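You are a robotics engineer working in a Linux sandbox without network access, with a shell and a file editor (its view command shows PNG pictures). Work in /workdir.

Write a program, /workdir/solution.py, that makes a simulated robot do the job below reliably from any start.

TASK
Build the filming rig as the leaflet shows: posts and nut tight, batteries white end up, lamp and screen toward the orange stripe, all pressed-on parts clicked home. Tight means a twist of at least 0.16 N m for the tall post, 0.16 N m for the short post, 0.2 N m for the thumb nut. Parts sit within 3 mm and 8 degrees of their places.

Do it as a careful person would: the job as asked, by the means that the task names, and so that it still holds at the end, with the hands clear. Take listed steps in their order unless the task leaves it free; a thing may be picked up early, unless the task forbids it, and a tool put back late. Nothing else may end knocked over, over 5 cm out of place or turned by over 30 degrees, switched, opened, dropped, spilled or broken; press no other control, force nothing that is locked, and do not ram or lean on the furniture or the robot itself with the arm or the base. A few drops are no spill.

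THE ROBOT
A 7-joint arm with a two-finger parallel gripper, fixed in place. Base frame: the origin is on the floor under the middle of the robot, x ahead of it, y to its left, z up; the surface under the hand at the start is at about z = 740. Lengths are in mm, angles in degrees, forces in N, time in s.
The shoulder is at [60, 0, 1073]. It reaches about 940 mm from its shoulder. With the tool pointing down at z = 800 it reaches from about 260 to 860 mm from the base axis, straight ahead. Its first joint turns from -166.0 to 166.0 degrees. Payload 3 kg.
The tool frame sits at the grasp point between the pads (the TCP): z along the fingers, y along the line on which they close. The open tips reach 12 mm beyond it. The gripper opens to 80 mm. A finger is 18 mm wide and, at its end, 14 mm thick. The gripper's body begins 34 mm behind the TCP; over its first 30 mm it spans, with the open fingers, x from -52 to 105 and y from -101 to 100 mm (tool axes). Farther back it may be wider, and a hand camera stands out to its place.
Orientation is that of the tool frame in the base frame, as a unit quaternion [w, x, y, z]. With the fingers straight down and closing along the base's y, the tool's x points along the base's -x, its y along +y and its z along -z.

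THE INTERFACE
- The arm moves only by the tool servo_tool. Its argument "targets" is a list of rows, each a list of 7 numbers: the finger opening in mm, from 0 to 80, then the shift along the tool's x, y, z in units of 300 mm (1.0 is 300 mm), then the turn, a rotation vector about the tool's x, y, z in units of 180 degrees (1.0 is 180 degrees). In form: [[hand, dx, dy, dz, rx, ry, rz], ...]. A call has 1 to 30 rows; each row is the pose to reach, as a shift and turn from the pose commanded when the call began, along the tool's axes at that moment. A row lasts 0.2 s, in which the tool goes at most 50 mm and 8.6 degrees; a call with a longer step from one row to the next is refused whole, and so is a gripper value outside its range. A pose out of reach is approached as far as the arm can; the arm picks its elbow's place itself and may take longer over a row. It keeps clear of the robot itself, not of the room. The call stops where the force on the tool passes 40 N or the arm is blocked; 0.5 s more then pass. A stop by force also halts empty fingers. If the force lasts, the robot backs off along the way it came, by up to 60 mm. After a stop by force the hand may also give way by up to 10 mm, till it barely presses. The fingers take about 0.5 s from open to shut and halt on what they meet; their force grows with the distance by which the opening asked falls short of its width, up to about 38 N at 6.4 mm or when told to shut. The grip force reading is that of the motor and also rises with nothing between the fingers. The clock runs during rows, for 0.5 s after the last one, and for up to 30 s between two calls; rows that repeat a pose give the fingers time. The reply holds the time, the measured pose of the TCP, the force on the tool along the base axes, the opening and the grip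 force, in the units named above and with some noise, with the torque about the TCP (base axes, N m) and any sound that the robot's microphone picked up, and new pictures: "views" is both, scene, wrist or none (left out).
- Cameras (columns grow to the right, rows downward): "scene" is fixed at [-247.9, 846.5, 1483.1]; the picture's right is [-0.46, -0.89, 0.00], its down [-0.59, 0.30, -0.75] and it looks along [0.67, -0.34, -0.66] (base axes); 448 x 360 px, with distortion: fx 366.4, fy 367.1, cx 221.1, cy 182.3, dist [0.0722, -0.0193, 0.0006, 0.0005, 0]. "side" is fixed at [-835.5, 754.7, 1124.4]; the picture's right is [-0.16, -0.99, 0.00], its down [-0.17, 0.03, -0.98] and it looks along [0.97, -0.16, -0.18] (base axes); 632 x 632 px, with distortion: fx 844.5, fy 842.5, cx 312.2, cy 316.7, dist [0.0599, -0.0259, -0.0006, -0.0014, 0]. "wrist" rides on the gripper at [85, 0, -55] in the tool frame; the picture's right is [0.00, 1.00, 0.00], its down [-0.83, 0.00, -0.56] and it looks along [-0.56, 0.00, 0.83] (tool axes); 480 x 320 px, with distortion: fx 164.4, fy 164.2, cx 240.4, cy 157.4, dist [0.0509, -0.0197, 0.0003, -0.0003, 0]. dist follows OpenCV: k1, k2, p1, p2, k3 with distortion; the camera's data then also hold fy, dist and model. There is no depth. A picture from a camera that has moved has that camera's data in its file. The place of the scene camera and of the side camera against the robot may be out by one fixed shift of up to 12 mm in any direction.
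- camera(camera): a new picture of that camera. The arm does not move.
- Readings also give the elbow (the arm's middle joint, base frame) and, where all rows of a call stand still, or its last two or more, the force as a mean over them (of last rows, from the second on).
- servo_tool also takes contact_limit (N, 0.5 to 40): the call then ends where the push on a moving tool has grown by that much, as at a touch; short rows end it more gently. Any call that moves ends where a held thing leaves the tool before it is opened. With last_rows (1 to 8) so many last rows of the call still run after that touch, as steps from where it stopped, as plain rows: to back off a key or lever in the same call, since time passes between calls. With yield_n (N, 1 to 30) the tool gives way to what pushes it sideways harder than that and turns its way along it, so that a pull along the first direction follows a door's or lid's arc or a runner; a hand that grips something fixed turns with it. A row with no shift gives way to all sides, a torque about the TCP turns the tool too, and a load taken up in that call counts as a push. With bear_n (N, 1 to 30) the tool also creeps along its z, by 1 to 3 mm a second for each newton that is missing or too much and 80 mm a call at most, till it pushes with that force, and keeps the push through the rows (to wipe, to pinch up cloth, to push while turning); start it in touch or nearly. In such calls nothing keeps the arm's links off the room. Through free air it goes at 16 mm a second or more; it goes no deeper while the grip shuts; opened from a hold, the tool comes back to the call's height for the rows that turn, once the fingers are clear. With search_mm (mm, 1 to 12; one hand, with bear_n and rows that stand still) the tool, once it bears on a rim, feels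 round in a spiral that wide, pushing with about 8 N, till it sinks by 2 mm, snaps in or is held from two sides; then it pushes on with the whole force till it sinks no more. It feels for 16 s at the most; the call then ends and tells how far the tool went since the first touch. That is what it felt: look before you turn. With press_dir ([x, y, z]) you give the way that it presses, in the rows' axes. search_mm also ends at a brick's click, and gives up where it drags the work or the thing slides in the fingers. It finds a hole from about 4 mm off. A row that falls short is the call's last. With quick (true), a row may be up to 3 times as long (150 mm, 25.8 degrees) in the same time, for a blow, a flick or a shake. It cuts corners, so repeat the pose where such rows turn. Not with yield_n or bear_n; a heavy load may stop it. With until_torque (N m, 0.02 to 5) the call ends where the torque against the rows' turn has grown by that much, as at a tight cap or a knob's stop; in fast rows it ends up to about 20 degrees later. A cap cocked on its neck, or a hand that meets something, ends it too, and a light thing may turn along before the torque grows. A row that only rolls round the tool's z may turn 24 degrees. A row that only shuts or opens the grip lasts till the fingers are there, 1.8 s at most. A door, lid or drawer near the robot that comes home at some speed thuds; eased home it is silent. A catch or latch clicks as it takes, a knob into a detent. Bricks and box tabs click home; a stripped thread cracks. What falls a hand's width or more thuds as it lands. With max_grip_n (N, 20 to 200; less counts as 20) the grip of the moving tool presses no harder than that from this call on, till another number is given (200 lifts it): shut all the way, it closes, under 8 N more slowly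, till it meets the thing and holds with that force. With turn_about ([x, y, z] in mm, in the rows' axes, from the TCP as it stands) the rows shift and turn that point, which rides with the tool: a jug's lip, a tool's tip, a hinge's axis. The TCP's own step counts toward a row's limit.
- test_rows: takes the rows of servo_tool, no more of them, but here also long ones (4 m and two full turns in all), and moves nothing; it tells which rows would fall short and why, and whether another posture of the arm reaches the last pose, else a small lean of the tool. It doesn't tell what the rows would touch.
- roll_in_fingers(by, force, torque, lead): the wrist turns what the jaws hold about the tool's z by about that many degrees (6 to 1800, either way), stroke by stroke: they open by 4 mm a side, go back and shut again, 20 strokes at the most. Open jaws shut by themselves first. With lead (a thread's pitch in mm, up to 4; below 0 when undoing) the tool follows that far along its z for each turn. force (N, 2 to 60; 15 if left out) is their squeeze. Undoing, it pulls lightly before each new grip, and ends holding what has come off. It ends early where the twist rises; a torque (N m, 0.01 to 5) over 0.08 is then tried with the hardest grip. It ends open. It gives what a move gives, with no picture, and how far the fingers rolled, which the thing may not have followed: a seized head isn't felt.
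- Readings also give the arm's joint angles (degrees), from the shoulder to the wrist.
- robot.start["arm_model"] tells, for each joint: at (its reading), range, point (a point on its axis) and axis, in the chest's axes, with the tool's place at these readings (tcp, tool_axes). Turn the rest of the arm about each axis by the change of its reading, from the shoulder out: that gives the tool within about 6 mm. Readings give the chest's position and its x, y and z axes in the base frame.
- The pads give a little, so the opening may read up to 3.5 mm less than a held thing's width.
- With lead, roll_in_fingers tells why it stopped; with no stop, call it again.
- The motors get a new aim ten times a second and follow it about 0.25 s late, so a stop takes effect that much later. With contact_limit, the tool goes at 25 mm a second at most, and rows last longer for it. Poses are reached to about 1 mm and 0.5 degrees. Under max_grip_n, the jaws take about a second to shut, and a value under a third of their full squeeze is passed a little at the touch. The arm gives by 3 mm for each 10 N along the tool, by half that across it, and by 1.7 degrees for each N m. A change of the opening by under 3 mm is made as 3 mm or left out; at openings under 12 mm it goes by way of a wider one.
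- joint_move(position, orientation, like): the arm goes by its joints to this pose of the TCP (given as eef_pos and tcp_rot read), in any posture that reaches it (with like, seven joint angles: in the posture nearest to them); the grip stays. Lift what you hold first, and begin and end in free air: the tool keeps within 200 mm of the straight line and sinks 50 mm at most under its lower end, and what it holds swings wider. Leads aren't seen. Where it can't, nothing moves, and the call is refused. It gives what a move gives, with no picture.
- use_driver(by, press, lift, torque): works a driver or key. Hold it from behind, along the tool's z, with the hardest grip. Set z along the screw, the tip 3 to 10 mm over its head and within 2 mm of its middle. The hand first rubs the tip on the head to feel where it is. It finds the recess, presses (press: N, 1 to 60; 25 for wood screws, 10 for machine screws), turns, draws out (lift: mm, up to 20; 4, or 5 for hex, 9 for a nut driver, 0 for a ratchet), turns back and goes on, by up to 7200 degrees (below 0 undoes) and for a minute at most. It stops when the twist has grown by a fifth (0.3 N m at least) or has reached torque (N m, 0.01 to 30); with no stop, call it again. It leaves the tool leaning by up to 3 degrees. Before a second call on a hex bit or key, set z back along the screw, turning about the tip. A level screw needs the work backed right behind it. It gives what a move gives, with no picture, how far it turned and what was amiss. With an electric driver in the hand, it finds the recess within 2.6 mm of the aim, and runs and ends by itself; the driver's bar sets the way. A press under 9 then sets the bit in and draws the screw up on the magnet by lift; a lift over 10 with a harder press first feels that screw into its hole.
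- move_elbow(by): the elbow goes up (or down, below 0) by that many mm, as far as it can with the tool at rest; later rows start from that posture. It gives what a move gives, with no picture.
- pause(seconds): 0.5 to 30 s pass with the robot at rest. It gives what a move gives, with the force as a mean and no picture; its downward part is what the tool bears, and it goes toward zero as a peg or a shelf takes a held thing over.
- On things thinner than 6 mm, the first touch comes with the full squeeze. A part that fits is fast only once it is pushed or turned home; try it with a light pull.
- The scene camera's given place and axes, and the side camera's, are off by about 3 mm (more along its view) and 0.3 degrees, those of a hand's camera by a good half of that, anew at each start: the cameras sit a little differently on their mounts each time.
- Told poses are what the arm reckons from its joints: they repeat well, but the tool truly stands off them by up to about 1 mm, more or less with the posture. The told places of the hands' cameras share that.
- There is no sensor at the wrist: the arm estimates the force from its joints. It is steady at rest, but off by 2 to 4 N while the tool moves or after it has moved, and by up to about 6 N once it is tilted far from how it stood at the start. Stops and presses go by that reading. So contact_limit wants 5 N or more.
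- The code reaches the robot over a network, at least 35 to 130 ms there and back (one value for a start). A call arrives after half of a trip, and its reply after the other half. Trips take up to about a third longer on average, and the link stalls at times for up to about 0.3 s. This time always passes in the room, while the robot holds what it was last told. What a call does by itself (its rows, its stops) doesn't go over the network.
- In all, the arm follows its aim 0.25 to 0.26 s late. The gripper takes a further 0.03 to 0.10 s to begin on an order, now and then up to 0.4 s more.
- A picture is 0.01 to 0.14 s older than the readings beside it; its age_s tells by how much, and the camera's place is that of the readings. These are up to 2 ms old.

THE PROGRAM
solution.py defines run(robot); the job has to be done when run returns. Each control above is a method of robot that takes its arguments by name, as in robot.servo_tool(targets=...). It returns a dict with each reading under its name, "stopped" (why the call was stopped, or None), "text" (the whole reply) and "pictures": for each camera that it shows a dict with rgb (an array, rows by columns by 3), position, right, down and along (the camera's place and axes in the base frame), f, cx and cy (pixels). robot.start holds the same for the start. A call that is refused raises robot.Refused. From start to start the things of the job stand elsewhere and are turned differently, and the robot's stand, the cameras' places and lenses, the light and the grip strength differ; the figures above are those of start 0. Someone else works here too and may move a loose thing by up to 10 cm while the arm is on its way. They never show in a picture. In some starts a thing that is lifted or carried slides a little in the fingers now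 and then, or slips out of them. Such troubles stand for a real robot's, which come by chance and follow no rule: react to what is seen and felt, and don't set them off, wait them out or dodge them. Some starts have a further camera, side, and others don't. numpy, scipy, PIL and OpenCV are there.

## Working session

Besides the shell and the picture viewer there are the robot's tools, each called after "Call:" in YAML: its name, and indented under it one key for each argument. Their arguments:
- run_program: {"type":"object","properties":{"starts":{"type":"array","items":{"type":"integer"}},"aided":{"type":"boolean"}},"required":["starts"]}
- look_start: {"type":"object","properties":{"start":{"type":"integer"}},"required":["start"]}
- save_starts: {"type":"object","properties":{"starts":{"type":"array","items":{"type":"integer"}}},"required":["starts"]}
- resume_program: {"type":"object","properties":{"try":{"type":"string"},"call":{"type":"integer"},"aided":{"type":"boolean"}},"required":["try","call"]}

Start 0 reads:
time: 0.0
eef_pos: [341.5, 443.7, 1083.8]
tcp_rot: [0.0, 0.0, 1.0, 0.0]
contact_force: [0.0, 0.0, 0.0]
moment: [0.0, 0.0, 0.0]
width: 80.0
gripper_force: 0.1
joint angles: [57.6, -4.3, 0.1, 121.7, 0.0, 62.6, 57.6]
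elbow: [91.0, 49.0, 1394.1]
chest position: [0.0, 0.1, 1073.0]
chest axes: [[1.0, 0.0, 0.0], [0.0, 1.0, 0.0], [0.0, 0.0, 1.0]]
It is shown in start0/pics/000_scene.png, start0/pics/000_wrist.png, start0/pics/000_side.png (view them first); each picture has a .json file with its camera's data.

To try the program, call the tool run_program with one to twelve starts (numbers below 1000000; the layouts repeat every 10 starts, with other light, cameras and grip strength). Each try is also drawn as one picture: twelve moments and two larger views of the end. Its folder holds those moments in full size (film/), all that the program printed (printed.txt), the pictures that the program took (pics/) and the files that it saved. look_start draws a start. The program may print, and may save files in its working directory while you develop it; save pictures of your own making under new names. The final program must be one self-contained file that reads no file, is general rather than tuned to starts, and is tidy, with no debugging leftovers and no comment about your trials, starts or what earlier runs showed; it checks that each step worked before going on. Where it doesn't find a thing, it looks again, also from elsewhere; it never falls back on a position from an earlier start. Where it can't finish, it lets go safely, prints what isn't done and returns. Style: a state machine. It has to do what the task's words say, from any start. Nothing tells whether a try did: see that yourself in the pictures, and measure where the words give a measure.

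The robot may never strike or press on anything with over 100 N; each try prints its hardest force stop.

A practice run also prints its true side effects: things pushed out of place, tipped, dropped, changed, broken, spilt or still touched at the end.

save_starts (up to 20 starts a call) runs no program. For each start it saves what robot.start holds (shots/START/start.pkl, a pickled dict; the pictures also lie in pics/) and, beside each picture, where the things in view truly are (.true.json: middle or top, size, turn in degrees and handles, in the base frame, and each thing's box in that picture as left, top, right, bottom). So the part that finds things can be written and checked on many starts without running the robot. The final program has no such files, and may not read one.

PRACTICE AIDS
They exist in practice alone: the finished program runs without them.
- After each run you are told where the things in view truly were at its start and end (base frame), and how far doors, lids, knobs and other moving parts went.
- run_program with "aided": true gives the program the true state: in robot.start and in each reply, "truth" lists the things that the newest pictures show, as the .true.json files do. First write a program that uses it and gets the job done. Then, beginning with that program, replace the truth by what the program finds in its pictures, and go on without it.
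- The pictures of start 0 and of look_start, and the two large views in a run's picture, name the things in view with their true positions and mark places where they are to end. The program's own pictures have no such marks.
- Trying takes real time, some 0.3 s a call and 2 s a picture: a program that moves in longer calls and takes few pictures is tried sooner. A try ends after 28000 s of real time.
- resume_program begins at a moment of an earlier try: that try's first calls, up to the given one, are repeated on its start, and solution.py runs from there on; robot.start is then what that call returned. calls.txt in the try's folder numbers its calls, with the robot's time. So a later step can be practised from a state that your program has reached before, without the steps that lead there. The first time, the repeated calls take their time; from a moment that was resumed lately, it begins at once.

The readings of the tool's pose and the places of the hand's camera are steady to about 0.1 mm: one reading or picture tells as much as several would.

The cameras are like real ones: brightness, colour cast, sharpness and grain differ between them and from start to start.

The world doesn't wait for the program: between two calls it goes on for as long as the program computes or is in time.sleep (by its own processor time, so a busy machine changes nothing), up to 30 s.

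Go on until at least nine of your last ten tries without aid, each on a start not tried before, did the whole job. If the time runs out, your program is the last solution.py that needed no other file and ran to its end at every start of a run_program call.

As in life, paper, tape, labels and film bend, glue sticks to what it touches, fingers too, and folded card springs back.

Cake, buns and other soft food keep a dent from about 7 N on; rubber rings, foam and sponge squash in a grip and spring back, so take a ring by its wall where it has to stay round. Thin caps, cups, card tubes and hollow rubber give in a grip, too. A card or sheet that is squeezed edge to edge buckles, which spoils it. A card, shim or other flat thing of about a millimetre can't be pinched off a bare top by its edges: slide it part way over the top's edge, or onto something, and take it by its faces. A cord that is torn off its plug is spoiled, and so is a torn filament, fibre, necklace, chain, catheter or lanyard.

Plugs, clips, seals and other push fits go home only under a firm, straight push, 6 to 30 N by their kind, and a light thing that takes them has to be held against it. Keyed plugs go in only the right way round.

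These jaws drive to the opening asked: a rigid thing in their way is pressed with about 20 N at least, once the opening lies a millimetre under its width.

```bash
cd /workdir; ls -laR . | head -50; cat start0/pics/*.json; nproc; free -g; python3 -c "import sys,cv2,numpy,scipy;print(sys.version,cv2.__version__,numpy.__version__,scipy.__version__)"; pip list 2>/dev/null
```

```text
.:
total 16
drwxr-xr-x  4 agent agent 4096 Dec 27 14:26 .
drwxr-xr-x 22 root  root  4096 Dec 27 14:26 ..
drwxr-xr-x  2 agent agent 4096 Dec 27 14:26 pics
drwxr-xr-x  3 agent agent 4096 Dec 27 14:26 start0

./pics:
total 8
drwxr-xr-x 2 agent agent 4096 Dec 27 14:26 .
drwxr-xr-x 4 agent agent 4096 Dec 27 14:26 ..

./start0:
total 12
drwxr-xr-x 3 agent agent 4096 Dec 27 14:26 .
drwxr-xr-x 4 agent agent 4096 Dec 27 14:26 ..
drwxr-xr-x 2 agent agent 4096 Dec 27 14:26 pics

./start0/pics:
total 1052
drwxr-xr-x 2 agent agent   4096 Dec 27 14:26 .
drwxr-xr-x 3 agent agent   4096 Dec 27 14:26 ..
-rw-r--r-- 1 agent agent    274 Jan  1  1970 000_scene.json
-rw-r--r-- 1 agent agent 222326 Jan  1  1970 000_scene.png
-rw-r--r-- 1 agent agent    278 Jan  1  1970 000_side.json
-rw-r--r-- 1 agent agent 598812 Jan  1  1970 000_side.png
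-rw-r--r-- 1 agent agent    273 Jan  1  1970 000_wrist.json
-rw-r--r-- 1 agent agent 227284 Jan  1  1970 000_wrist.png
{"position": [-247.9, 846.5, 1483.1], "right": [-0.4559, -0.89, 0.0], "down": [-0.5851, 0.2997, -0.7536], "along": [0.6707, -0.3435, -0.6574], "f": 366.4, "cx": 221.1, "cy": 182.3, "fy": 367.1, "dist": [0.0722, -0.0193, 0.0006, 0.0005, 0], "model": "radial", "age_s": 0.039}{"position": [-835.5, 754.7, 1124.4], "right": [-0.1618, -0.9868, 0.0], "down": [-0.1741, 0.0285, -0.9843], "along": [0.9714, -0.1592, -0.1764], "f": 844.5, "cx": 312.2, "cy": 316.7, "fy": 842.5, "dist": [0.0599, -0.0259, -0.0006, -0.0014, 0], "model": "radial", "age_s": 0.033}{"position": [255.8, 443.5, 1139.0], "right": [-0.0004, 1.0, -0.0002], "down": [0.8275, 0.0004, 0.5615], "along": [0.5615, 0.0001, -0.8275], "f": 164.4, "cx": 240.4, "cy": 157.4, "fy": 164.2, "dist": [0.0509, -0.0197, 0.0003, -0.0003, 0], "model": "radial", "age_s": 0.049}2
               total        used        free      shared  buff/cache   available
Mem:               3           0           3           0           0           3
Swap:              0           0           0
3.13.15 (main, Aug  5 2026, 12:25:43) [GCC 15.3.0] 4.12.0 2.3.5 1.16.1
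```

View /workdir/start0/pics/000_scene.png

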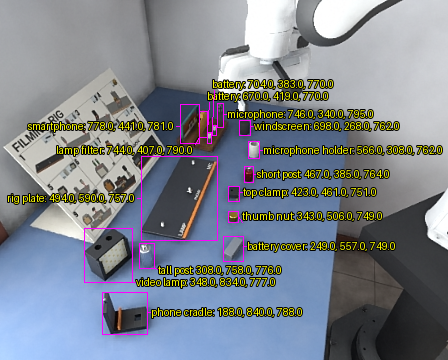

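View /workdir/start0/pics/000_wrist.png

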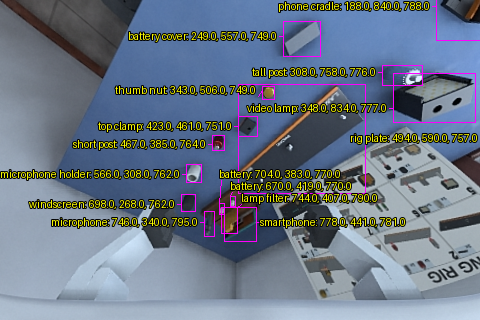

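View /workdir/start0/pics/000_side.png

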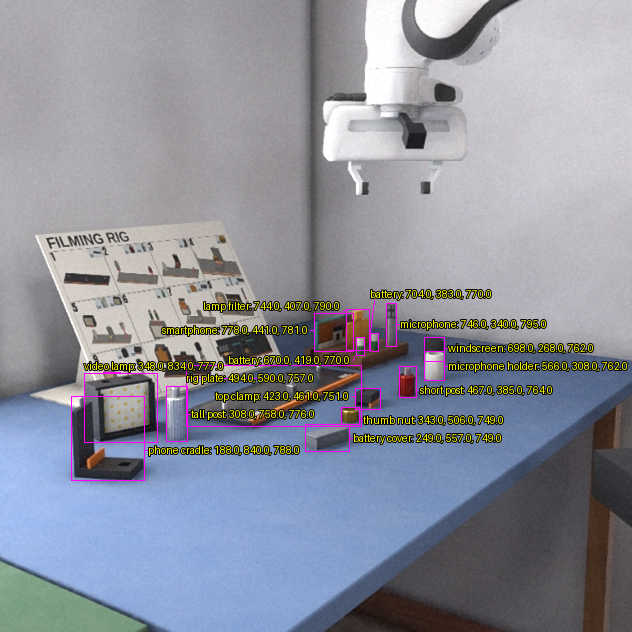

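Call:
save_starts:
  starts: [0,1,2,3,4,5,6,7,8,9,10,11,12,13,14,15,16,17,18,19]

```text
shots/0: start.pkl, pics/000_scene.true.json, pics/000_wrist.true.json, pics/000_side.true.json
shots/1: start.pkl, pics/000_scene.true.json, pics/000_wrist.true.json, pics/000_side.true.json
shots/2: start.pkl, pics/000_scene.true.json, pics/000_wrist.true.json, pics/000_side.true.json
shots/3: start.pkl, pics/000_scene.true.json, pics/000_wrist.true.json, pics/000_side.true.json
shots/4: start.pkl, pics/000_scene.true.json, pics/000_wrist.true.json, pics/000_side.true.json
shots/5: start.pkl, pics/000_scene.true.json, pics/000_wrist.true.json, pics/000_side.true.json
shots/6: start.pkl, pics/000_scene.true.json, pics/000_wrist.true.json, pics/000_side.true.json
shots/7: start.pkl, pics/000_scene.true.json, pics/000_wrist.true.json, pics/000_side.true.json
shots/8: start.pkl, pics/000_scene.true.json, pics/000_wrist.true.json, pics/000_side.true.json
shots/9: start.pkl, pics/000_scene.true.json, pics/000_wrist.true.json, pics/000_side.true.json
shots/10: start.pkl, pics/000_scene.true.json, pics/000_wrist.true.json, pics/000_side.true.json
shots/11: start.pkl, pics/000_scene.true.json, pics/000_wrist.true.json, pics/000_side.true.json
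shots/12: start.pkl, pics/000_scene.true.json, pics/000_wrist.true.json, pics/000_side.true.json
shots/13: start.pkl, pics/000_scene.true.json, pics/000_wrist.true.json, pics/000_side.true.json
shots/14: start.pkl, pics/000_scene.true.json, pics/000_wrist.true.json, pics/000_side.true.json
shots/15: start.pkl, pics/000_scene.true.json, pics/000_wrist.true.json, pics/000_side.true.json
shots/16: start.pkl, pics/000_scene.true.json, pics/000_wrist.true.json, pics/000_side.true.json
shots/17: start.pkl, pics/000_scene.true.json, pics/000_wrist.true.json, pics/000_side.true.json
shots/18: start.pkl, pics/000_scene.true.json, pics/000_wrist.true.json, pics/000_side.true.json
shots/19: start.pkl, pics/000_scene.true.json, pics/000_wrist.true.json, pics/000_side.true.json
```

Call:
look_start:
  start: 1

```text
time: 0.0
eef_pos: [479.1, 4.5, 1025.7]
tcp_rot: [0.0, 0.0, 1.0, 0.0]
contact_force: [0.0, 0.0, 0.0]
moment: [0.0, 0.0, 0.0]
width: 80.0
gripper_force: 0.0
joint angles: [0.9, -19.1, -0.3, 146.2, -0.1, 52.9, 0.7]
elbow: [35.1, -1.1, 1399.0]
chest position: [-0.3, 0.2, 1072.9]
chest axes: [[1.0, 0.0, 0.0], [0.0, 1.0, 0.0], [0.0, 0.0, 1.0]]
pictures: runs/002_start1/pics/000_scene.png, runs/002_start1/pics/000_wrist.png, runs/002_start1/pics/000_side.png
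```

```bash
cd /workdir; cat shots/0/pics/000_scene.true.json; echo; ls shots/*/pics | head -20; python3 -c "
import pickle
s=pickle.load(open('shots/0/start.pkl','rb'))
for k,v in s.items():
    if k=='pictures':
        for c,p in v.items(): print(c,{a:(b if a!='rgb' else b.shape) for a,b in p.items()})
    else: print(k,repr(v))
"
```

```text
{"time_s": 0.0, "things": [{"name": "rig plate", "centre": [494.0, 590.0, 757.0], "size": [330.0, 120.0, 34.0], "yaw": -41.0, "tilt": 0, "foot_top_z": [740.0, 774.0], "box": [141, 156, 217, 240]}, {"name": "phone cradle", "centre": [188.0, 840.0, 788.0], "size": [44.0, 72.0, 96.0], "yaw": -18.0, "tilt": 0, "foot_top_z": [740.0, 835.0], "box": [102, 292, 147, 334]}, {"name": "smartphone", "centre": [778.0, 441.0, 781.0], "size": [147.0, 8.0, 71.0], "yaw": -46.0, "tilt": 0, "foot_top_z": [746.0, 817.0], "box": [180, 104, 199, 143]}, {"name": "microphone", "centre": [746.0, 340.0, 795.0], "size": [20.0, 20.0, 99.0], "yaw": -46.0, "tilt": 0, "foot_top_z": [746.0, 845.0], "box": [217, 103, 223, 127]}, {"name": "lamp filter", "centre": [744.0, 407.0, 790.0], "size": [76.0, 12.0, 88.0], "yaw": -46.0, "tilt": 0, "foot_top_z": [746.0, 834.0], "box": [199, 111, 207, 137]}, {"name": "battery", "centre": [670.0, 419.0, 770.0], "size": [14.0, 14.0, 49.0], "yaw": -46.0, "tilt": 0, "foot_top_z": [746.0, 795.0], "box": [207, 132, 211, 143]}, {"name": "battery", "centre": [704.0, 383.0, 770.0], "size": [14.0, 14.0, 49.0], "yaw": -46.0, "tilt": 0, "foot_top_z": [746.0, 795.0], "box": [212, 125, 216, 135]}, {"name": "tall post", "centre": [308.0, 758.0, 776.0], "size": [26.0, 26.0, 73.0], "yaw": 128.0, "tilt": 0, "foot_top_z": [740.0, 813.0], "box": [139, 243, 154, 268]}, {"name": "short post", "centre": [467.0, 385.0, 764.0], "size": [26.0, 26.0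, 48.0], "yaw": 115.0, "tilt": 0, "foot_top_z": [740.0, 788.0], "box": [244, 166, 253, 182]}, {"name": "thumb nut", "centre": [343.0, 506.0, 749.0], "size": [25.0, 25.0, 19.0], "yaw": 169.0, "tilt": 0, "foot_top_z": [740.0, 759.0], "box": [228, 211, 238, 222]}, {"name": "video lamp", "centre": [348.0, 834.0, 777.0], "size": [84.0, 48.0, 75.0], "yaw": -63.0, "tilt": 0, "foot_top_z": [740.0, 815.0], "box": [84, 228, 132, 282]}, {"name": "battery cover", "centre": [249.0, 557.0, 749.0], "size": [60.0, 24.0, 18.0], "yaw": -57.0, "tilt": 0, "foot_top_z": [740.0, 758.0], "box": [223, 236, 243, 261]}, {"name": "top clamp", "centre": [423.0, 461.0, 751.0], "size": [36.0, 28.0, 22.0], "yaw": -35.0, "tilt": 0, "foot_top_z": [740.0, 762.0], "box": [228, 186, 239, 201]}, {"name": "microphone holder", "centre": [566.0, 308.0, 762.0], "size": [32.0, 32.0, 45.0], "yaw": -35.0, "tilt": 0, "foot_top_z": [740.0, 785.0], "box": [248, 141, 259, 158]}, {"name": "windscreen", "centre": [698.0, 268.0, 762.0], "size": [38.0, 38.0, 44.0], "yaw": -76.0, "tilt": 0, "foot_top_z": [740.0, 784.0], "box": [239, 120, 250, 135]}]}
shots/0/pics:
000_scene.json
000_scene.png
000_scene.true.json
000_side.json
000_side.png
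000_side.true.json
000_wrist.json
000_wrist.png
000_wrist.true.json

shots/1/pics:
000_scene.json
000_scene.png
000_scene.true.json
000_side.json
000_side.png
000_side.true.json
000_wrist.json
000_wrist.png
stopped None
text 'time: 0.0\neef_pos: [341.5, 443.7, 1083.8]\ntcp_rot: [0.0, 0.0, 1.0, 0.0]\ncontact_force: [0.0, 0.0, 0.0]\nmoment: [0.0, 0.0, 0.0]\nwidth: 80.0\ngripper_force: 0.1\njoint angles: [57.6, -4.3, 0.1, 121.7, 0.0, 62.6, 57.6]\nelbow: [91.0, 49.0, 1394.1]\nchest position: [0.0, 0.1, 1073.0]\nchest axes: [[1.0, 0.0, 0.0], [0.0, 1.0, 0.0], [0.0, 0.0, 1.0]]'
time 0.0
eef_pos [341.5, 443.7, 1083.8]
tcp_rot [0.0, 0.0, 1.0, 0.0]
contact_force [0.0, 0.0, 0.0]
moment [0.0, 0.0, 0.0]
width 80.0
gripper_force 0.1
joint angles [57.6, -4.3, 0.1, 121.7, 0.0, 62.6, 57.6]
elbow [91.0, 49.0, 1394.1]
chest position [0.0, 0.1, 1073.0]
chest axes [[1.0, 0.0, 0.0], [0.0, 1.0, 0.0], [0.0, 0.0, 1.0]]
scene {'position': array([-247.9,  846.5, 1483.1]), 'right': array([-0.4559, -0.89  ,  0.    ]), 'down': array([-0.5851,  0.2997, -0.7536]), 'along': array([ 0.6707, -0.3435, -0.6574]), 'f': 366.4, 'cx': 221.1, 'cy': 182.3, 'fy': 367.1, 'dist': array([ 0.0722, -0.0193,  0.0006,  0.0005,  0.    ]), 'model': 'radial', 'age_s': 0.039, 'rgb': (360, 448, 3)}
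wrist {'position': array([ 255.8,  443.5, 1139. ]), 'right': array([-4.e-04,  1.e+00, -2.e-04]), 'down': array([8.275e-01, 4.000e-04, 5.615e-01]), 'along': array([ 5.615e-01,  1.000e-04, -8.275e-01]), 'f': 164.4, 'cx': 240.4, 'cy': 157.4, 'fy': 164.2, 'dist': array([ 0.0509, -0.0197,  0.0003, -0.0003,  0.    ]), 'model': 'radial', 'age_s': 0.049, 'rgb': (320, 480, 3)}
side {'position': array([-835.5,  754.7, 1124.4]), 'right': array([-0.1618, -0.9868,  0.    ]), 'down': array([-0.1741,  0.0285, -0.9843]), 'along': array([ 0.9714, -0.1592, -0.1764]), 'f': 844.5, 'cx': 312.2, 'cy': 316.7, 'fy': 842.5, 'dist': array([ 0.0599, -0.0259, -0.0006, -0.0014,  0.    ]), 'model': 'radial', 'age_s': 0.033, 'rgb': (632, 632, 3)}
arm_model {'at': [57.56, -4.32, 0.06, 121.73, 0.0, 62.56, 57.63], 'range': [[-164.0, 164.0], [-99.0, 99.0], [-164.0, 164.0], [6.0, 174.0], [-164.0, 164.0], [-33.0, 179.0], [-209.0, 119.0]], 'point': [[60.0, 0.0, 0.0], [60.0, 0.0, 0.0], [47.2, -20.1, 315.1], [91.3, 49.4, 321.3], [294.2, 369.4, 217.7], [294.2, 369.4, 217.7], [341.3, 443.7, 110.8]], 'axis': [[0.0, 0.0, 1.0], [-0.844, 0.5364, 0.0], [-0.0404, -0.0635, 0.9972], [-0.8446, 0.5355, -0.0001], [0.4753, 0.7497, -0.4605], [-0.8446, 0.5354, -0.0001], [0.0003, 0.0003, -1.0]], 'slides': [False, False, False, False, False, False, False], 'tcp': [341.3, 443.7, 10.8], 'tool_axes': [[-1.0, 0.0001, -0.0003], [0.0001, 1.0, 0.0002], [0.0003, 0.0003, -1.0]]}
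```

View /workdir/runs/002_start1/pics/000_scene.png

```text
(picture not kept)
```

View /workdir/runs/002_start1/pics/000_side.png

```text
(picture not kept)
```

```bash
cd /workdir; python3 -c "
import json,pickle,glob
import numpy as np
for s in range(20):
    st=pickle.load(open(f'shots/{s}/start.pkl','rb'))
    T={}
    for f in glob.glob(f'shots/{s}/pics/*.true.json'):
        for t in json.load(open(f))['things']:
            T[(t['name'],tuple(t['centre']))]=t
    print('START',s,st['eef_pos'],st['tcp_rot'],list(st['pictures']),st['pictures']['scene']['position'],st['pictures']['scene']['f'],st['pictures']['wrist']['f'],st['pictures']['wrist']['rgb'].shape, st['chest position'])
    if s<11:
      for k in sorted(T): t=T[k]; print('   %-18s'%t['name'],t['centre'],t['size'],t['yaw'],t['tilt'], round(np.hypot(t['centre'][0]-60,t['centre'][1])))
"
python3 -c "
import cv2,numpy as np
ims=[cv2.imread(f'/workdir/shots/{s}/pics/000_scene.png') for s in range(12)]
print([i.shape for i in ims])
cv2.imwrite('/workdir/pics/m.png',np.vstack([np.hstack(ims[i*4:i*4+4]) for i in range(3)]))
"
```

```text
START 0 [341.5, 443.7, 1083.8] [0.0, 0.0, 1.0, 0.0] ['scene', 'wrist', 'side'] [-247.9  846.5 1483.1] 366.4 164.4 (320, 480, 3) [0.0, 0.1, 1073.0]
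   battery            [670.0, 419.0, 770.0] [14.0, 14.0, 49.0] -46.0 0 740
   battery            [704.0, 383.0, 770.0] [14.0, 14.0, 49.0] -46.0 0 749
   battery cover      [249.0, 557.0, 749.0] [60.0, 24.0, 18.0] -57.0 0 588
   lamp filter        [744.0, 407.0, 790.0] [76.0, 12.0, 88.0] -46.0 0 796
   microphone         [746.0, 340.0, 795.0] [20.0, 20.0, 99.0] -46.0 0 766
   microphone holder  [566.0, 308.0, 762.0] [32.0, 32.0, 45.0] -35.0 0 592
   phone cradle       [188.0, 840.0, 788.0] [44.0, 72.0, 96.0] -18.0 0 850
   rig plate          [494.0, 590.0, 757.0] [330.0, 120.0, 34.0] -41.0 0 732
   short post         [467.0, 385.0, 764.0] [26.0, 26.0, 48.0] 115.0 0 560
   smartphone         [778.0, 441.0, 781.0] [147.0, 8.0, 71.0] -46.0 0 843
   tall post          [308.0, 758.0, 776.0] [26.0, 26.0, 73.0] 128.0 0 798
   thumb nut          [343.0, 506.0, 749.0] [25.0, 25.0, 19.0] 169.0 0 580
   top clamp          [423.0, 461.0, 751.0] [36.0, 28.0, 22.0] -35.0 0 587
   video lamp         [348.0, 834.0, 777.0] [84.0, 48.0, 75.0] -63.0 0 882
   windscreen         [698.0, 268.0, 762.0] [38.0, 38.0, 44.0] -76.0 0 692
START 1 [479.1, 4.5, 1025.7] [0.0, 0.0, 1.0, 0.0] ['scene', 'wrist', 'side'] [-646.4  626.8 1708.4] 478.9 164.4 (320, 480, 3) [-0.3, 0.2, 1072.9]
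   battery            [703.0, 427.0, 770.0] [14.0, 14.0, 49.0] -51.0 0 772
   battery            [734.0, 388.0, 770.0] [14.0, 14.0, 49.0] -51.0 0 778
   battery cover      [201.0, 653.0, 749.0] [60.0, 24.0, 18.0] -44.0 0 668
   lamp filter        [775.0, 409.0, 790.0] [76.0, 12.0, 88.0] -51.0 0 824
   microphone         [772.0, 342.0, 795.0] [20.0, 20.0, 99.0] -51.0 0 790
   microphone holder  [605.0, 401.0, 762.0] [32.0, 32.0, 45.0] -29.0 0 677
   phone cradle       [151.0, 801.0, 788.0] [44.0, 72.0, 96.0] -86.0 0 806
   rig plate          [515.0, 620.0, 757.0] [330.0, 120.0, 34.0] -61.0 0 769
   short post         [422.0, 368.0, 764.0] [26.0, 26.0, 48.0] 156.0 0 516
   smartphone         [813.0, 439.0, 781.0] [147.0, 8.0, 71.0] -51.0 0 872
   tall post          [252.0, 750.0, 776.0] [26.0, 26.0, 73.0] 121.0 0 774
   thumb nut          [331.0, 487.0, 749.0] [25.0, 25.0, 19.0] 156.0 0 557
   top clamp          [431.0, 498.0, 751.0] [36.0, 28.0, 22.0] -63.0 0 621
   video lamp         [378.0, 834.0, 777.0] [84.0, 48.0, 75.0] -52.0 0 893
   windscreen         [710.0, 293.0, 762.0] [38.0, 38.0, 44.0] -10.0 0 713
START 2 [388.8, 2.7, 1059.6] [0.001, 0.0, 1.0, 0.0] ['scene', 'wrist', 'side'] [ -78.5  696.7 1664.2] 336.7 164.4 (320, 480, 3) [0.1, -0.0, 1073.1]
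   battery            [636.0, 446.0, 770.0] [14.0, 14.0, 49.0] -42.0 0 728
   battery            [673.0, 412.0, 770.0] [14.0, 14.0, 49.0] -42.0 0 739
   battery cover      [278.0, 792.0, 749.0] [60.0, 24.0, 18.0] -25.0 0 821
   lamp filter        [710.0, 438.0, 790.0] [76.0, 12.0, 88.0] -42.0 0 784
   microphone         [717.0, 372.0, 795.0] [20.0, 20.0, 99.0] -42.0 0 755
   microphone holder  [632.0, 339.0, 762.0] [32.0, 32.0, 45.0] -32.0 0 665
   phone cradle       [172.0, 745.0, 788.0] [44.0, 72.0, 96.0] -71.0 0 753
   rig plate          [473.0, 589.0, 757.0] [330.0, 120.0, 34.0] -43.0 0 719
   short post         [563.0, 322.0, 764.0] [26.0, 26.0, 48.0] 105.0 0 597
   smartphone         [743.0, 474.0, 781.0] [147.0, 8.0, 71.0] -42.0 0 831
   tall post          [452.0, 772.0, 776.0] [26.0, 26.0, 73.0] 120.0 0 866
   thumb nut          [323.0, 544.0, 749.0] [25.0, 25.0, 19.0] 131.0 0 604
   top clamp          [412.0, 458.0, 751.0] [36.0, 28.0, 22.0] -47.0 0 578
   video lamp         [353.0, 820.0, 777.0] [84.0, 48.0, 75.0] -59.0 0 871
   windscreen         [668.0, 204.0, 762.0] [38.0, 38.0, 44.0] -49.0 0 641
START 3 [167.3, 374.2, 1076.2] [0.0, -0.001, 1.0, 0.0] ['scene', 'wrist', 'side'] [-259.2  863.3 1454.5] 402.3 164.4 (320, 480, 3) [-0.1, 0.0, 1073.0]
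   battery            [706.0, 443.0, 770.0] [14.0, 14.0, 49.0] -53.0 0 783
   battery            [737.0, 403.0, 770.0] [14.0, 14.0, 49.0] -53.0 0 788
   battery cover      [327.0, 615.0, 749.0] [60.0, 24.0, 18.0] -52.0 0 670
   lamp filter        [779.0, 422.0, 790.0] [76.0, 12.0, 88.0] -53.0 0 834
   microphone         [773.0, 355.0, 795.0] [20.0, 20.0, 99.0] -53.0 0 796
   microphone holder  [540.0, 404.0, 762.0] [32.0, 32.0, 45.0] -70.0 0 627
   phone cradle       [233.0, 826.0, 788.0] [44.0, 72.0, 96.0] -95.0 0 844
   rig plate          [511.0, 604.0, 757.0] [330.0, 120.0, 34.0] -39.0 0 754
   short post         [510.0, 305.0, 764.0] [26.0, 26.0, 48.0] 115.0 0 544
   smartphone         [817.0, 451.0, 781.0] [147.0, 8.0, 71.0] -53.0 0 881
   tall post          [291.0, 740.0, 776.0] [26.0, 26.0, 73.0] 133.0 0 775
   thumb nut          [322.0, 546.0, 749.0] [25.0, 25.0, 19.0] 145.0 0 606
   top clamp          [387.0, 520.0, 751.0] [36.0, 28.0, 22.0] -34.0 0 614
   video lamp         [381.0, 827.0, 777.0] [84.0, 48.0, 75.0] -19.0 0 887
   windscreen         [613.0, 359.0, 762.0] [38.0, 38.0, 44.0] -83.0 0 659
START 4 [363.5, 321.8, 1065.9] [0.003, -0.002, 1.0, -0.001] ['scene', 'wrist', 'side'] [ -84.3  657.6 1664.7] 346.6 164.4 (320, 480, 3) [0.0, 0.0, 1072.9]
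   battery            [677.0, 415.0, 770.0] [14.0, 14.0, 49.0] -56.0 0 744
   battery            [705.0, 374.0, 770.0] [14.0, 14.0, 49.0] -56.0 0 746
   battery cover      [353.0, 725.0, 749.0] [60.0, 24.0, 18.0] -39.0 0 782
   lamp filter        [748.0, 391.0, 790.0] [76.0, 12.0, 88.0] -56.0 0 791
   microphone         [739.0, 324.0, 795.0] [20.0, 20.0, 99.0] -56.0 0 752
   microphone holder  [482.0, 351.0, 762.0] [32.0, 32.0, 45.0] -61.0 0 549
   phone cradle       [183.0, 769.0, 788.0] [44.0, 72.0, 96.0] -78.0 0 779
   rig plate          [530.0, 577.0, 757.0] [330.0, 120.0, 34.0] -40.0 0 744
   short post         [477.0, 420.0, 764.0] [26.0, 26.0, 48.0] 170.0 0 592
   smartphone         [788.0, 418.0, 781.0] [147.0, 8.0, 71.0] -56.0 0 839
   tall post          [426.0, 786.0, 776.0] [26.0, 26.0, 73.0] 131.0 0 867
   thumb nut          [332.0, 511.0, 749.0] [25.0, 25.0, 19.0] 136.0 0 579
   top clamp          [431.0, 455.0, 751.0] [36.0, 28.0, 22.0] -77.0 0 587
   video lamp         [353.0, 835.0, 777.0] [84.0, 48.0, 75.0] -21.0 0 885
   windscreen         [572.0, 229.0, 762.0] [38.0, 38.0, 44.0] -36.0 0 561
START 5 [87.7, 509.3, 982.8] [0.0, 0.0, 1.0, 0.0] ['scene', 'wrist', 'side'] [-153.6  740.4 1610.9] 351.8 164.4 (320, 480, 3) [0.1, -0.1, 1072.9]
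   battery            [705.0, 401.0, 770.0] [14.0, 14.0, 49.0] -38.0 0 759
   battery            [745.0, 371.0, 770.0] [14.0, 14.0, 49.0] -38.0 0 779
   battery cover      [211.0, 642.0, 749.0] [60.0, 24.0, 18.0] -45.0 0 660
   lamp filter        [780.0, 400.0, 790.0] [76.0, 12.0, 88.0] -38.0 0 824
   microphone         [792.0, 334.0, 795.0] [20.0, 20.0, 99.0] -38.0 0 805
   microphone holder  [453.0, 328.0, 762.0] [32.0, 32.0, 45.0] -34.0 0 512
   phone cradle       [193.0, 822.0, 788.0] [44.0, 72.0, 96.0] -55.0 0 833
   rig plate          [508.0, 594.0, 757.0] [330.0, 120.0, 34.0] -52.0 0 744
   short post         [552.0, 375.0, 764.0] [26.0, 26.0, 48.0] 145.0 0 619
   smartphone         [810.0, 438.0, 781.0] [147.0, 8.0, 71.0] -38.0 0 869
   tall post          [315.0, 687.0, 776.0] [26.0, 26.0, 73.0] 123.0 0 733
   thumb nut          [325.0, 550.0, 749.0] [25.0, 25.0, 19.0] 155.0 0 611
   top clamp          [431.0, 485.0, 751.0] [36.0, 28.0, 22.0] -46.0 0 611
   video lamp         [355.0, 826.0, 777.0] [84.0, 48.0, 75.0] -34.0 0 877
   windscreen         [641.0, 189.0, 762.0] [38.0, 38.0, 44.0] -48.0 0 611
START 6 [372.1, 364.4, 1002.2] [0.0, -0.001, 1.0, 0.001] ['scene', 'wrist', 'side'] [-186.3  654.7 1619.3] 356.5 164.4 (320, 480, 3) [-0.1, -0.0, 1073.0]
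   battery            [691.0, 389.0, 770.0] [14.0, 14.0, 49.0] -33.0 0 741
   battery            [733.0, 362.0, 770.0] [14.0, 14.0, 49.0] -33.0 0 764
   battery cover      [255.0, 552.0, 749.0] [60.0, 24.0, 18.0] -43.0 0 585
   lamp filter        [766.0, 394.0, 790.0] [76.0, 12.0, 88.0] -33.0 0 808
   microphone         [783.0, 329.0, 795.0] [20.0, 20.0, 99.0] -33.0 0 794
   microphone holder  [581.0, 344.0, 762.0] [32.0, 32.0, 45.0] -29.0 0 624
   phone cradle       [173.0, 778.0, 788.0] [44.0, 72.0, 96.0] -81.0 0 786
   rig plate          [527.0, 611.0, 757.0] [330.0, 120.0, 34.0] -48.0 0 769
   short post         [606.0, 392.0, 764.0] [26.0, 26.0, 48.0] 129.0 0 672
   smartphone         [792.0, 434.0, 781.0] [147.0, 8.0, 71.0] -33.0 0 851
   tall post          [263.0, 745.0, 776.0] [26.0, 26.0, 73.0] 148.0 0 772
   thumb nut          [313.0, 488.0, 749.0] [25.0, 25.0, 19.0] 102.0 0 550
   top clamp          [342.0, 580.0, 751.0] [36.0, 28.0, 22.0] -53.0 0 645
   video lamp         [382.0, 790.0, 777.0] [84.0, 48.0, 75.0] -47.0 0 853
   windscreen         [658.0, 315.0, 762.0] [38.0, 38.0, 44.0] -38.0 0 676
START 7 [440.3, -127.6, 1010.5] [0.0, 0.001, 1.0, 0.0] ['scene', 'wrist', 'side'] [ 136.1  755.  1500.1] 394.8 164.4 (320, 480, 3) [0.1, 0.0, 1072.9]
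   battery            [694.0, -191.0, 770.0] [14.0, 14.0, 49.0] -59.0 0 662
   battery            [720.0, -233.0, 770.0] [14.0, 14.0, 49.0] -59.0 0 700
   battery cover      [497.0, 347.0, 749.0] [60.0, 24.0, 18.0] -123.0 0 558
   lamp filter        [763.0, -219.0, 790.0] [76.0, 12.0, 88.0] -59.0 0 736
   microphone         [751.0, -285.0, 795.0] [20.0, 20.0, 99.0] -59.0 0 747
   microphone holder  [536.0, -109.0, 762.0] [32.0, 32.0, 45.0] -85.0 0 488
   parts block        [763.0, -219.0, 752.0] [170.0, 130.0, 24.0] -59.0 0 736
   phone cradle       [604.0, 525.0, 788.0] [44.0, 72.0, 96.0] -86.0 0 756
   rig plate          [660.0, 150.0, 757.0] [330.0, 120.0, 34.0] -90.0 0 618
   short post         [386.0, 18.0, 764.0] [26.0, 26.0, 48.0] 84.0 0 326
   smartphone         [804.0, -194.0, 781.0] [147.0, 8.0, 71.0] -59.0 0 769
   tall post          [602.0, 363.0, 776.0] [26.0, 26.0, 73.0] 99.0 0 652
   thumb nut          [475.0, 265.0, 749.0] [25.0, 25.0, 19.0] 78.0 0 492
   top clamp          [542.0, 236.0, 751.0] [36.0, 28.0, 22.0] -107.0 0 537
   video lamp         [675.0, 383.0, 777.0] [84.0, 48.0, 75.0] -106.0 0 725
   windscreen         [410.0, -151.0, 762.0] [38.0, 38.0, 44.0] -70.0 0 381
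START 8 [554.7, 67.7, 996.4] [0.001, 0.0, 1.0, 0.0] ['scene', 'wrist', 'side'] [ -24.6  767.6 1627.3] 339.3 164.4 (320, 480, 3) [0.1, -0.2, 1073.2]
   battery            [685.0, 420.0, 770.0] [14.0, 14.0, 49.0] -43.0 0 753
   battery            [721.0, 386.0, 770.0] [14.0, 14.0, 49.0] -43.0 0 765
   battery cover      [269.0, 594.0, 749.0] [60.0, 24.0, 18.0] -56.0 0 630
   lamp filter        [759.0, 412.0, 790.0] [76.0, 12.0, 88.0] -43.0 0 811
   microphone         [765.0, 345.0, 795.0] [20.0, 20.0, 99.0] -43.0 0 785
   microphone holder  [592.0, 298.0, 762.0] [32.0, 32.0, 45.0] -31.0 0 610
   phone cradle       [277.0, 845.0, 788.0] [44.0, 72.0, 96.0] -39.0 0 872
   rig plate          [507.0, 581.0, 757.0] [330.0, 120.0, 34.0] -39.0 0 733
   short post         [472.0, 318.0, 764.0] [26.0, 26.0, 48.0] 106.0 0 520
   smartphone         [792.0, 447.0, 781.0] [147.0, 8.0, 71.0] -43.0 0 858
   tall post          [340.0, 701.0, 776.0] [26.0, 26.0, 73.0] 127.0 0 755
   thumb nut          [311.0, 541.0, 749.0] [25.0, 25.0, 19.0] 99.0 0 596
   top clamp          [471.0, 445.0, 751.0] [36.0, 28.0, 22.0] -64.0 0 606
   video lamp         [368.0, 794.0, 777.0] [84.0, 48.0, 75.0] -49.0 0 852
   windscreen         [652.0, 335.0, 762.0] [38.0, 38.0, 44.0] -62.0 0 680
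START 9 [478.0, 48.8, 1038.1] [0.0, 0.002, 1.0, 0.001] ['scene', 'wrist', 'side'] [-297.   930.7 1422.8] 389.5 164.4 (320, 480, 3) [0.1, 0.1, 1072.8]
   battery            [691.0, 416.0, 770.0] [14.0, 14.0, 49.0] -59.0 0 756
   battery            [716.0, 373.0, 770.0] [14.0, 14.0, 49.0] -59.0 0 755
   battery cover      [212.0, 614.0, 749.0] [60.0, 24.0, 18.0] -15.0 0 633
   lamp filter        [760.0, 388.0, 790.0] [76.0, 12.0, 88.0] -59.0 0 800
   microphone         [748.0, 322.0, 795.0] [20.0, 20.0, 99.0] -59.0 0 760
   microphone holder  [608.0, 323.0, 762.0] [32.0, 32.0, 45.0] -52.0 0 636
   phone cradle       [166.0, 841.0, 788.0] [44.0, 72.0, 96.0] -22.0 0 848
   rig plate          [515.0, 628.0, 757.0] [330.0, 120.0, 34.0] -48.0 0 776
   short post         [544.0, 307.0, 764.0] [26.0, 26.0, 48.0] 135.0 0 573
   smartphone         [801.0, 413.0, 781.0] [147.0, 8.0, 71.0] -59.0 0 848
   tall post          [344.0, 743.0, 776.0] [26.0, 26.0, 73.0] 152.0 0 795
   thumb nut          [276.0, 573.0, 749.0] [25.0, 25.0, 19.0] 158.0 0 612
   top clamp          [426.0, 435.0, 751.0] [36.0, 28.0, 22.0] -58.0 0 568
   video lamp         [370.0, 821.0, 777.0] [84.0, 48.0, 75.0] -41.0 0 878
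   windscreen         [680.0, 266.0, 762.0] [38.0, 38.0, 44.0] -31.0 0 675
START 10 [341.4, 443.5, 1067.7] [0.0, 0.0, 1.0, 0.0] ['scene', 'wrist', 'side'] [ -81.   760.6 1663.7] 323.5 164.4 (320, 480, 3) [0.1, 0.0, 1073.0]
   battery            [670.0, 419.0, 770.0] [14.0, 14.0, 49.0] -46.0 0 740
   battery            [704.0, 383.0, 770.0] [14.0, 14.0, 49.0] -46.0 0 749
   battery cover      [249.0, 557.0, 749.0] [60.0, 24.0, 18.0] -57.0 0 588
   lamp filter        [744.0, 407.0, 790.0] [76.0, 12.0, 88.0] -46.0 0 796
   microphone         [746.0, 340.0, 795.0] [20.0, 20.0, 99.0] -46.0 0 766
   microphone holder  [566.0, 308.0, 762.0] [32.0, 32.0, 45.0] -35.0 0 592
   phone cradle       [188.0, 840.0, 788.0] [44.0, 72.0, 96.0] -18.0 0 850
   rig plate          [494.0, 590.0, 757.0] [330.0, 120.0, 34.0] -41.0 0 732
   short post         [467.0, 385.0, 764.0] [26.0, 26.0, 48.0] 115.0 0 560
   smartphone         [778.0, 441.0, 781.0] [147.0, 8.0, 71.0] -46.0 0 843
   tall post          [308.0, 758.0, 776.0] [26.0, 26.0, 73.0] 128.0 0 798
   thumb nut          [343.0, 506.0, 749.0] [25.0, 25.0, 19.0] 169.0 0 580
   top clamp          [423.0, 461.0, 751.0] [36.0, 28.0, 22.0] -35.0 0 587
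   video lamp         [348.0, 834.0, 777.0] [84.0, 48.0, 75.0] -63.0 0 882
   windscreen         [698.0, 268.0, 762.0] [38.0, 38.0, 44.0] -76.0 0 692
START 11 [48.6, 552.0, 1079.2] [0.0, -0.001, 1.0, 0.001] ['scene', 'wrist', 'side'] [-180.9  802.2 1623.1] 342.2 164.4 (320, 480, 3) [-0.3, -0.2, 1073.0]
START 12 [237.2, 453.0, 1051.3] [0.0, 0.0, 1.0, 0.0] ['scene', 'wrist', 'side'] [-128.  1268.4 1658.9] 478.9 164.4 (320, 480, 3) [-0.2, 0.0, 1073.1]
START 13 [34.3, 557.8, 1074.2] [-0.001, -0.002, 1.0, 0.0] ['scene', 'wrist', 'side'] [ -71.7  728.9 1683. ] 355.2 164.4 (320, 480, 3) [-0.1, -0.2, 1073.0]
START 14 [324.4, 424.8, 1002.3] [0.0, 0.0, 1.0, 0.0] ['scene', 'wrist', 'side'] [-222.7  927.4 1405.4] 386.0 164.4 (320, 480, 3) [-0.1, 0.1, 1072.9]
START 15 [88.8, 421.0, 1083.6] [0.001, 0.001, 1.0, 0.002] ['scene', 'wrist', 'side'] [-272.3  759.9 1490.3] 385.0 164.4 (320, 480, 3) [-0.1, -0.0, 1072.9]
START 16 [55.2, 414.1, 1014.3] [0.0, 0.0, 1.0, 0.0] ['scene', 'wrist', 'side'] [-238.8  623.1 1579.1] 380.1 164.4 (320, 480, 3) [0.1, -0.1, 1073.1]
START 17 [384.4, 406.8, 985.8] [0.0, 0.0, 1.0, 0.0] ['scene', 'wrist', 'side'] [  78.7 -372.9 1580.5] 350.1 164.4 (320, 480, 3) [0.1, -0.2, 1073.0]
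START 18 [389.0, 402.8, 1006.3] [0.0, 0.0, 1.0, 0.0] ['scene', 'wrist', 'side'] [-306.9  714.9 1911.1] 478.9 164.4 (320, 480, 3) [0.0, 0.1, 1073.1]
START 19 [328.8, 404.1, 1010.3] [0.0, 0.001, 1.0, 0.0] ['scene', 'wrist', 'side'] [-720.4  832.8 2169.1] 478.9 164.4 (320, 480, 3) [0.0, 0.0, 1073.1]
[(360, 448, 3), (360, 448, 3), (360, 448, 3), (360, 448, 3), (360, 448, 3), (360, 448, 3), (360, 448, 3), (360, 448, 3), (360, 448, 3), (360, 448, 3), (360, 448, 3), (360, 448, 3)]
```

View /workdir/pics/m.png

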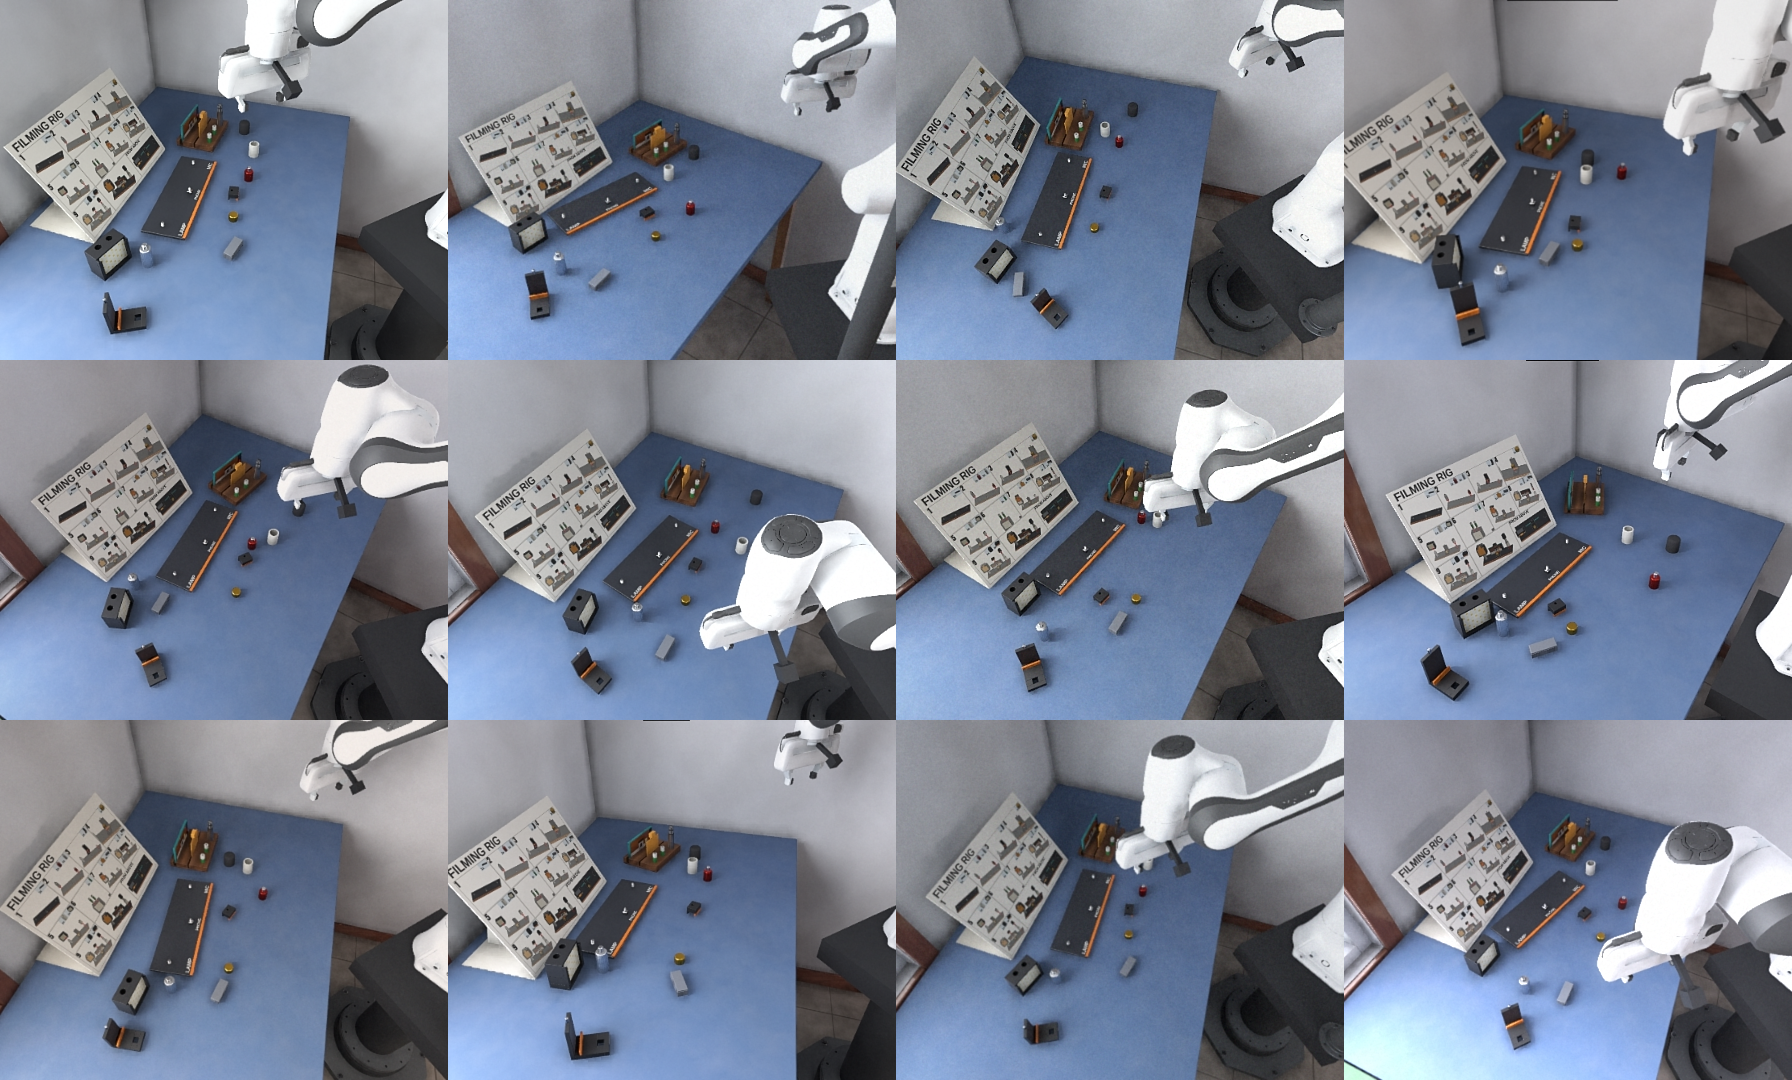

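```bash
cd /workdir; mkdir -p dev; cat > dev/geo.py <<'E'
import numpy as np, cv2, json, pickle
def K(c): return np.array([[c['f'],0,c['cx']],[0,c['fy'],c['cy']],[0,0,1.]])
def Rc(c): return np.array([c['right'],c['down'],c['along']],float)
def ray(c,uv):
    p=cv2.undistortPoints(np.array(uv,float).reshape(-1,1,2),K(c),np.array(c['dist'],float)).reshape(-1,2)
    d=np.c_[p,np.ones(len(p))]@Rc(c); return d/np.linalg.norm(d,axis=1,keepdims=True)
def proj(c,P):
    q=(np.array(P,float).reshape(-1,3)-c['position'])@Rc(c).T
    x,y=q[:,0]/q[:,2],q[:,1]/q[:,2]; k1,k2,p1,p2,k3=c['dist']; r=x*x+y*y; s=1+k1*r+k2*r*r+k3*r**3
    return np.c_[c['f']*(x*s+2*p1*x*y+p2*(r+2*x*x))+c['cx'],c['fy']*(y*s+p1*(r+2*y*y)+2*p2*x*y)+c['cy']]
def tri(cs,uvs):
    A=np.zeros((3,3));b=np.zeros(3)
    for c,uv in zip(cs,uvs):
        d=ray(c,uv)[0];M=np.eye(3)-np.outer(d,d);A+=M;b+=M@np.array(c['position'])
    return np.linalg.solve(A,b)
def onz(c,uv,z):
    d=ray(c,uv);o=np.array(c['position']);return o+d*((z-o[2])/d[:,2:3])
E
python3 -c "
import sys;sys.path.insert(0,'dev')
from geo import *
s=pickle.load(open('shots/0/start.pkl','rb'))['pictures']
print(tri([s['scene'],s['side']],[(3,149),(36,235)]),tri([s['scene'],s['side']],[(108,68),(222,222)]))
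print(onz(s['scene'],[(164,148),(87,238)],745))
cv2.imwrite('pics/a.png',cv2.resize(s['side']['rgb'][200:500,20:460,::-1],None,fx=3,fy=3,interpolation=cv2.INTER_CUBIC))
"
```

```text
[ 532.57639859  963.17251494 1016.94540262] [ 846.4064259   662.07801846 1013.48398796]
[[753.01431521 553.54998546 745.        ]
 [468.71121406 869.39914995 745.        ]]
```

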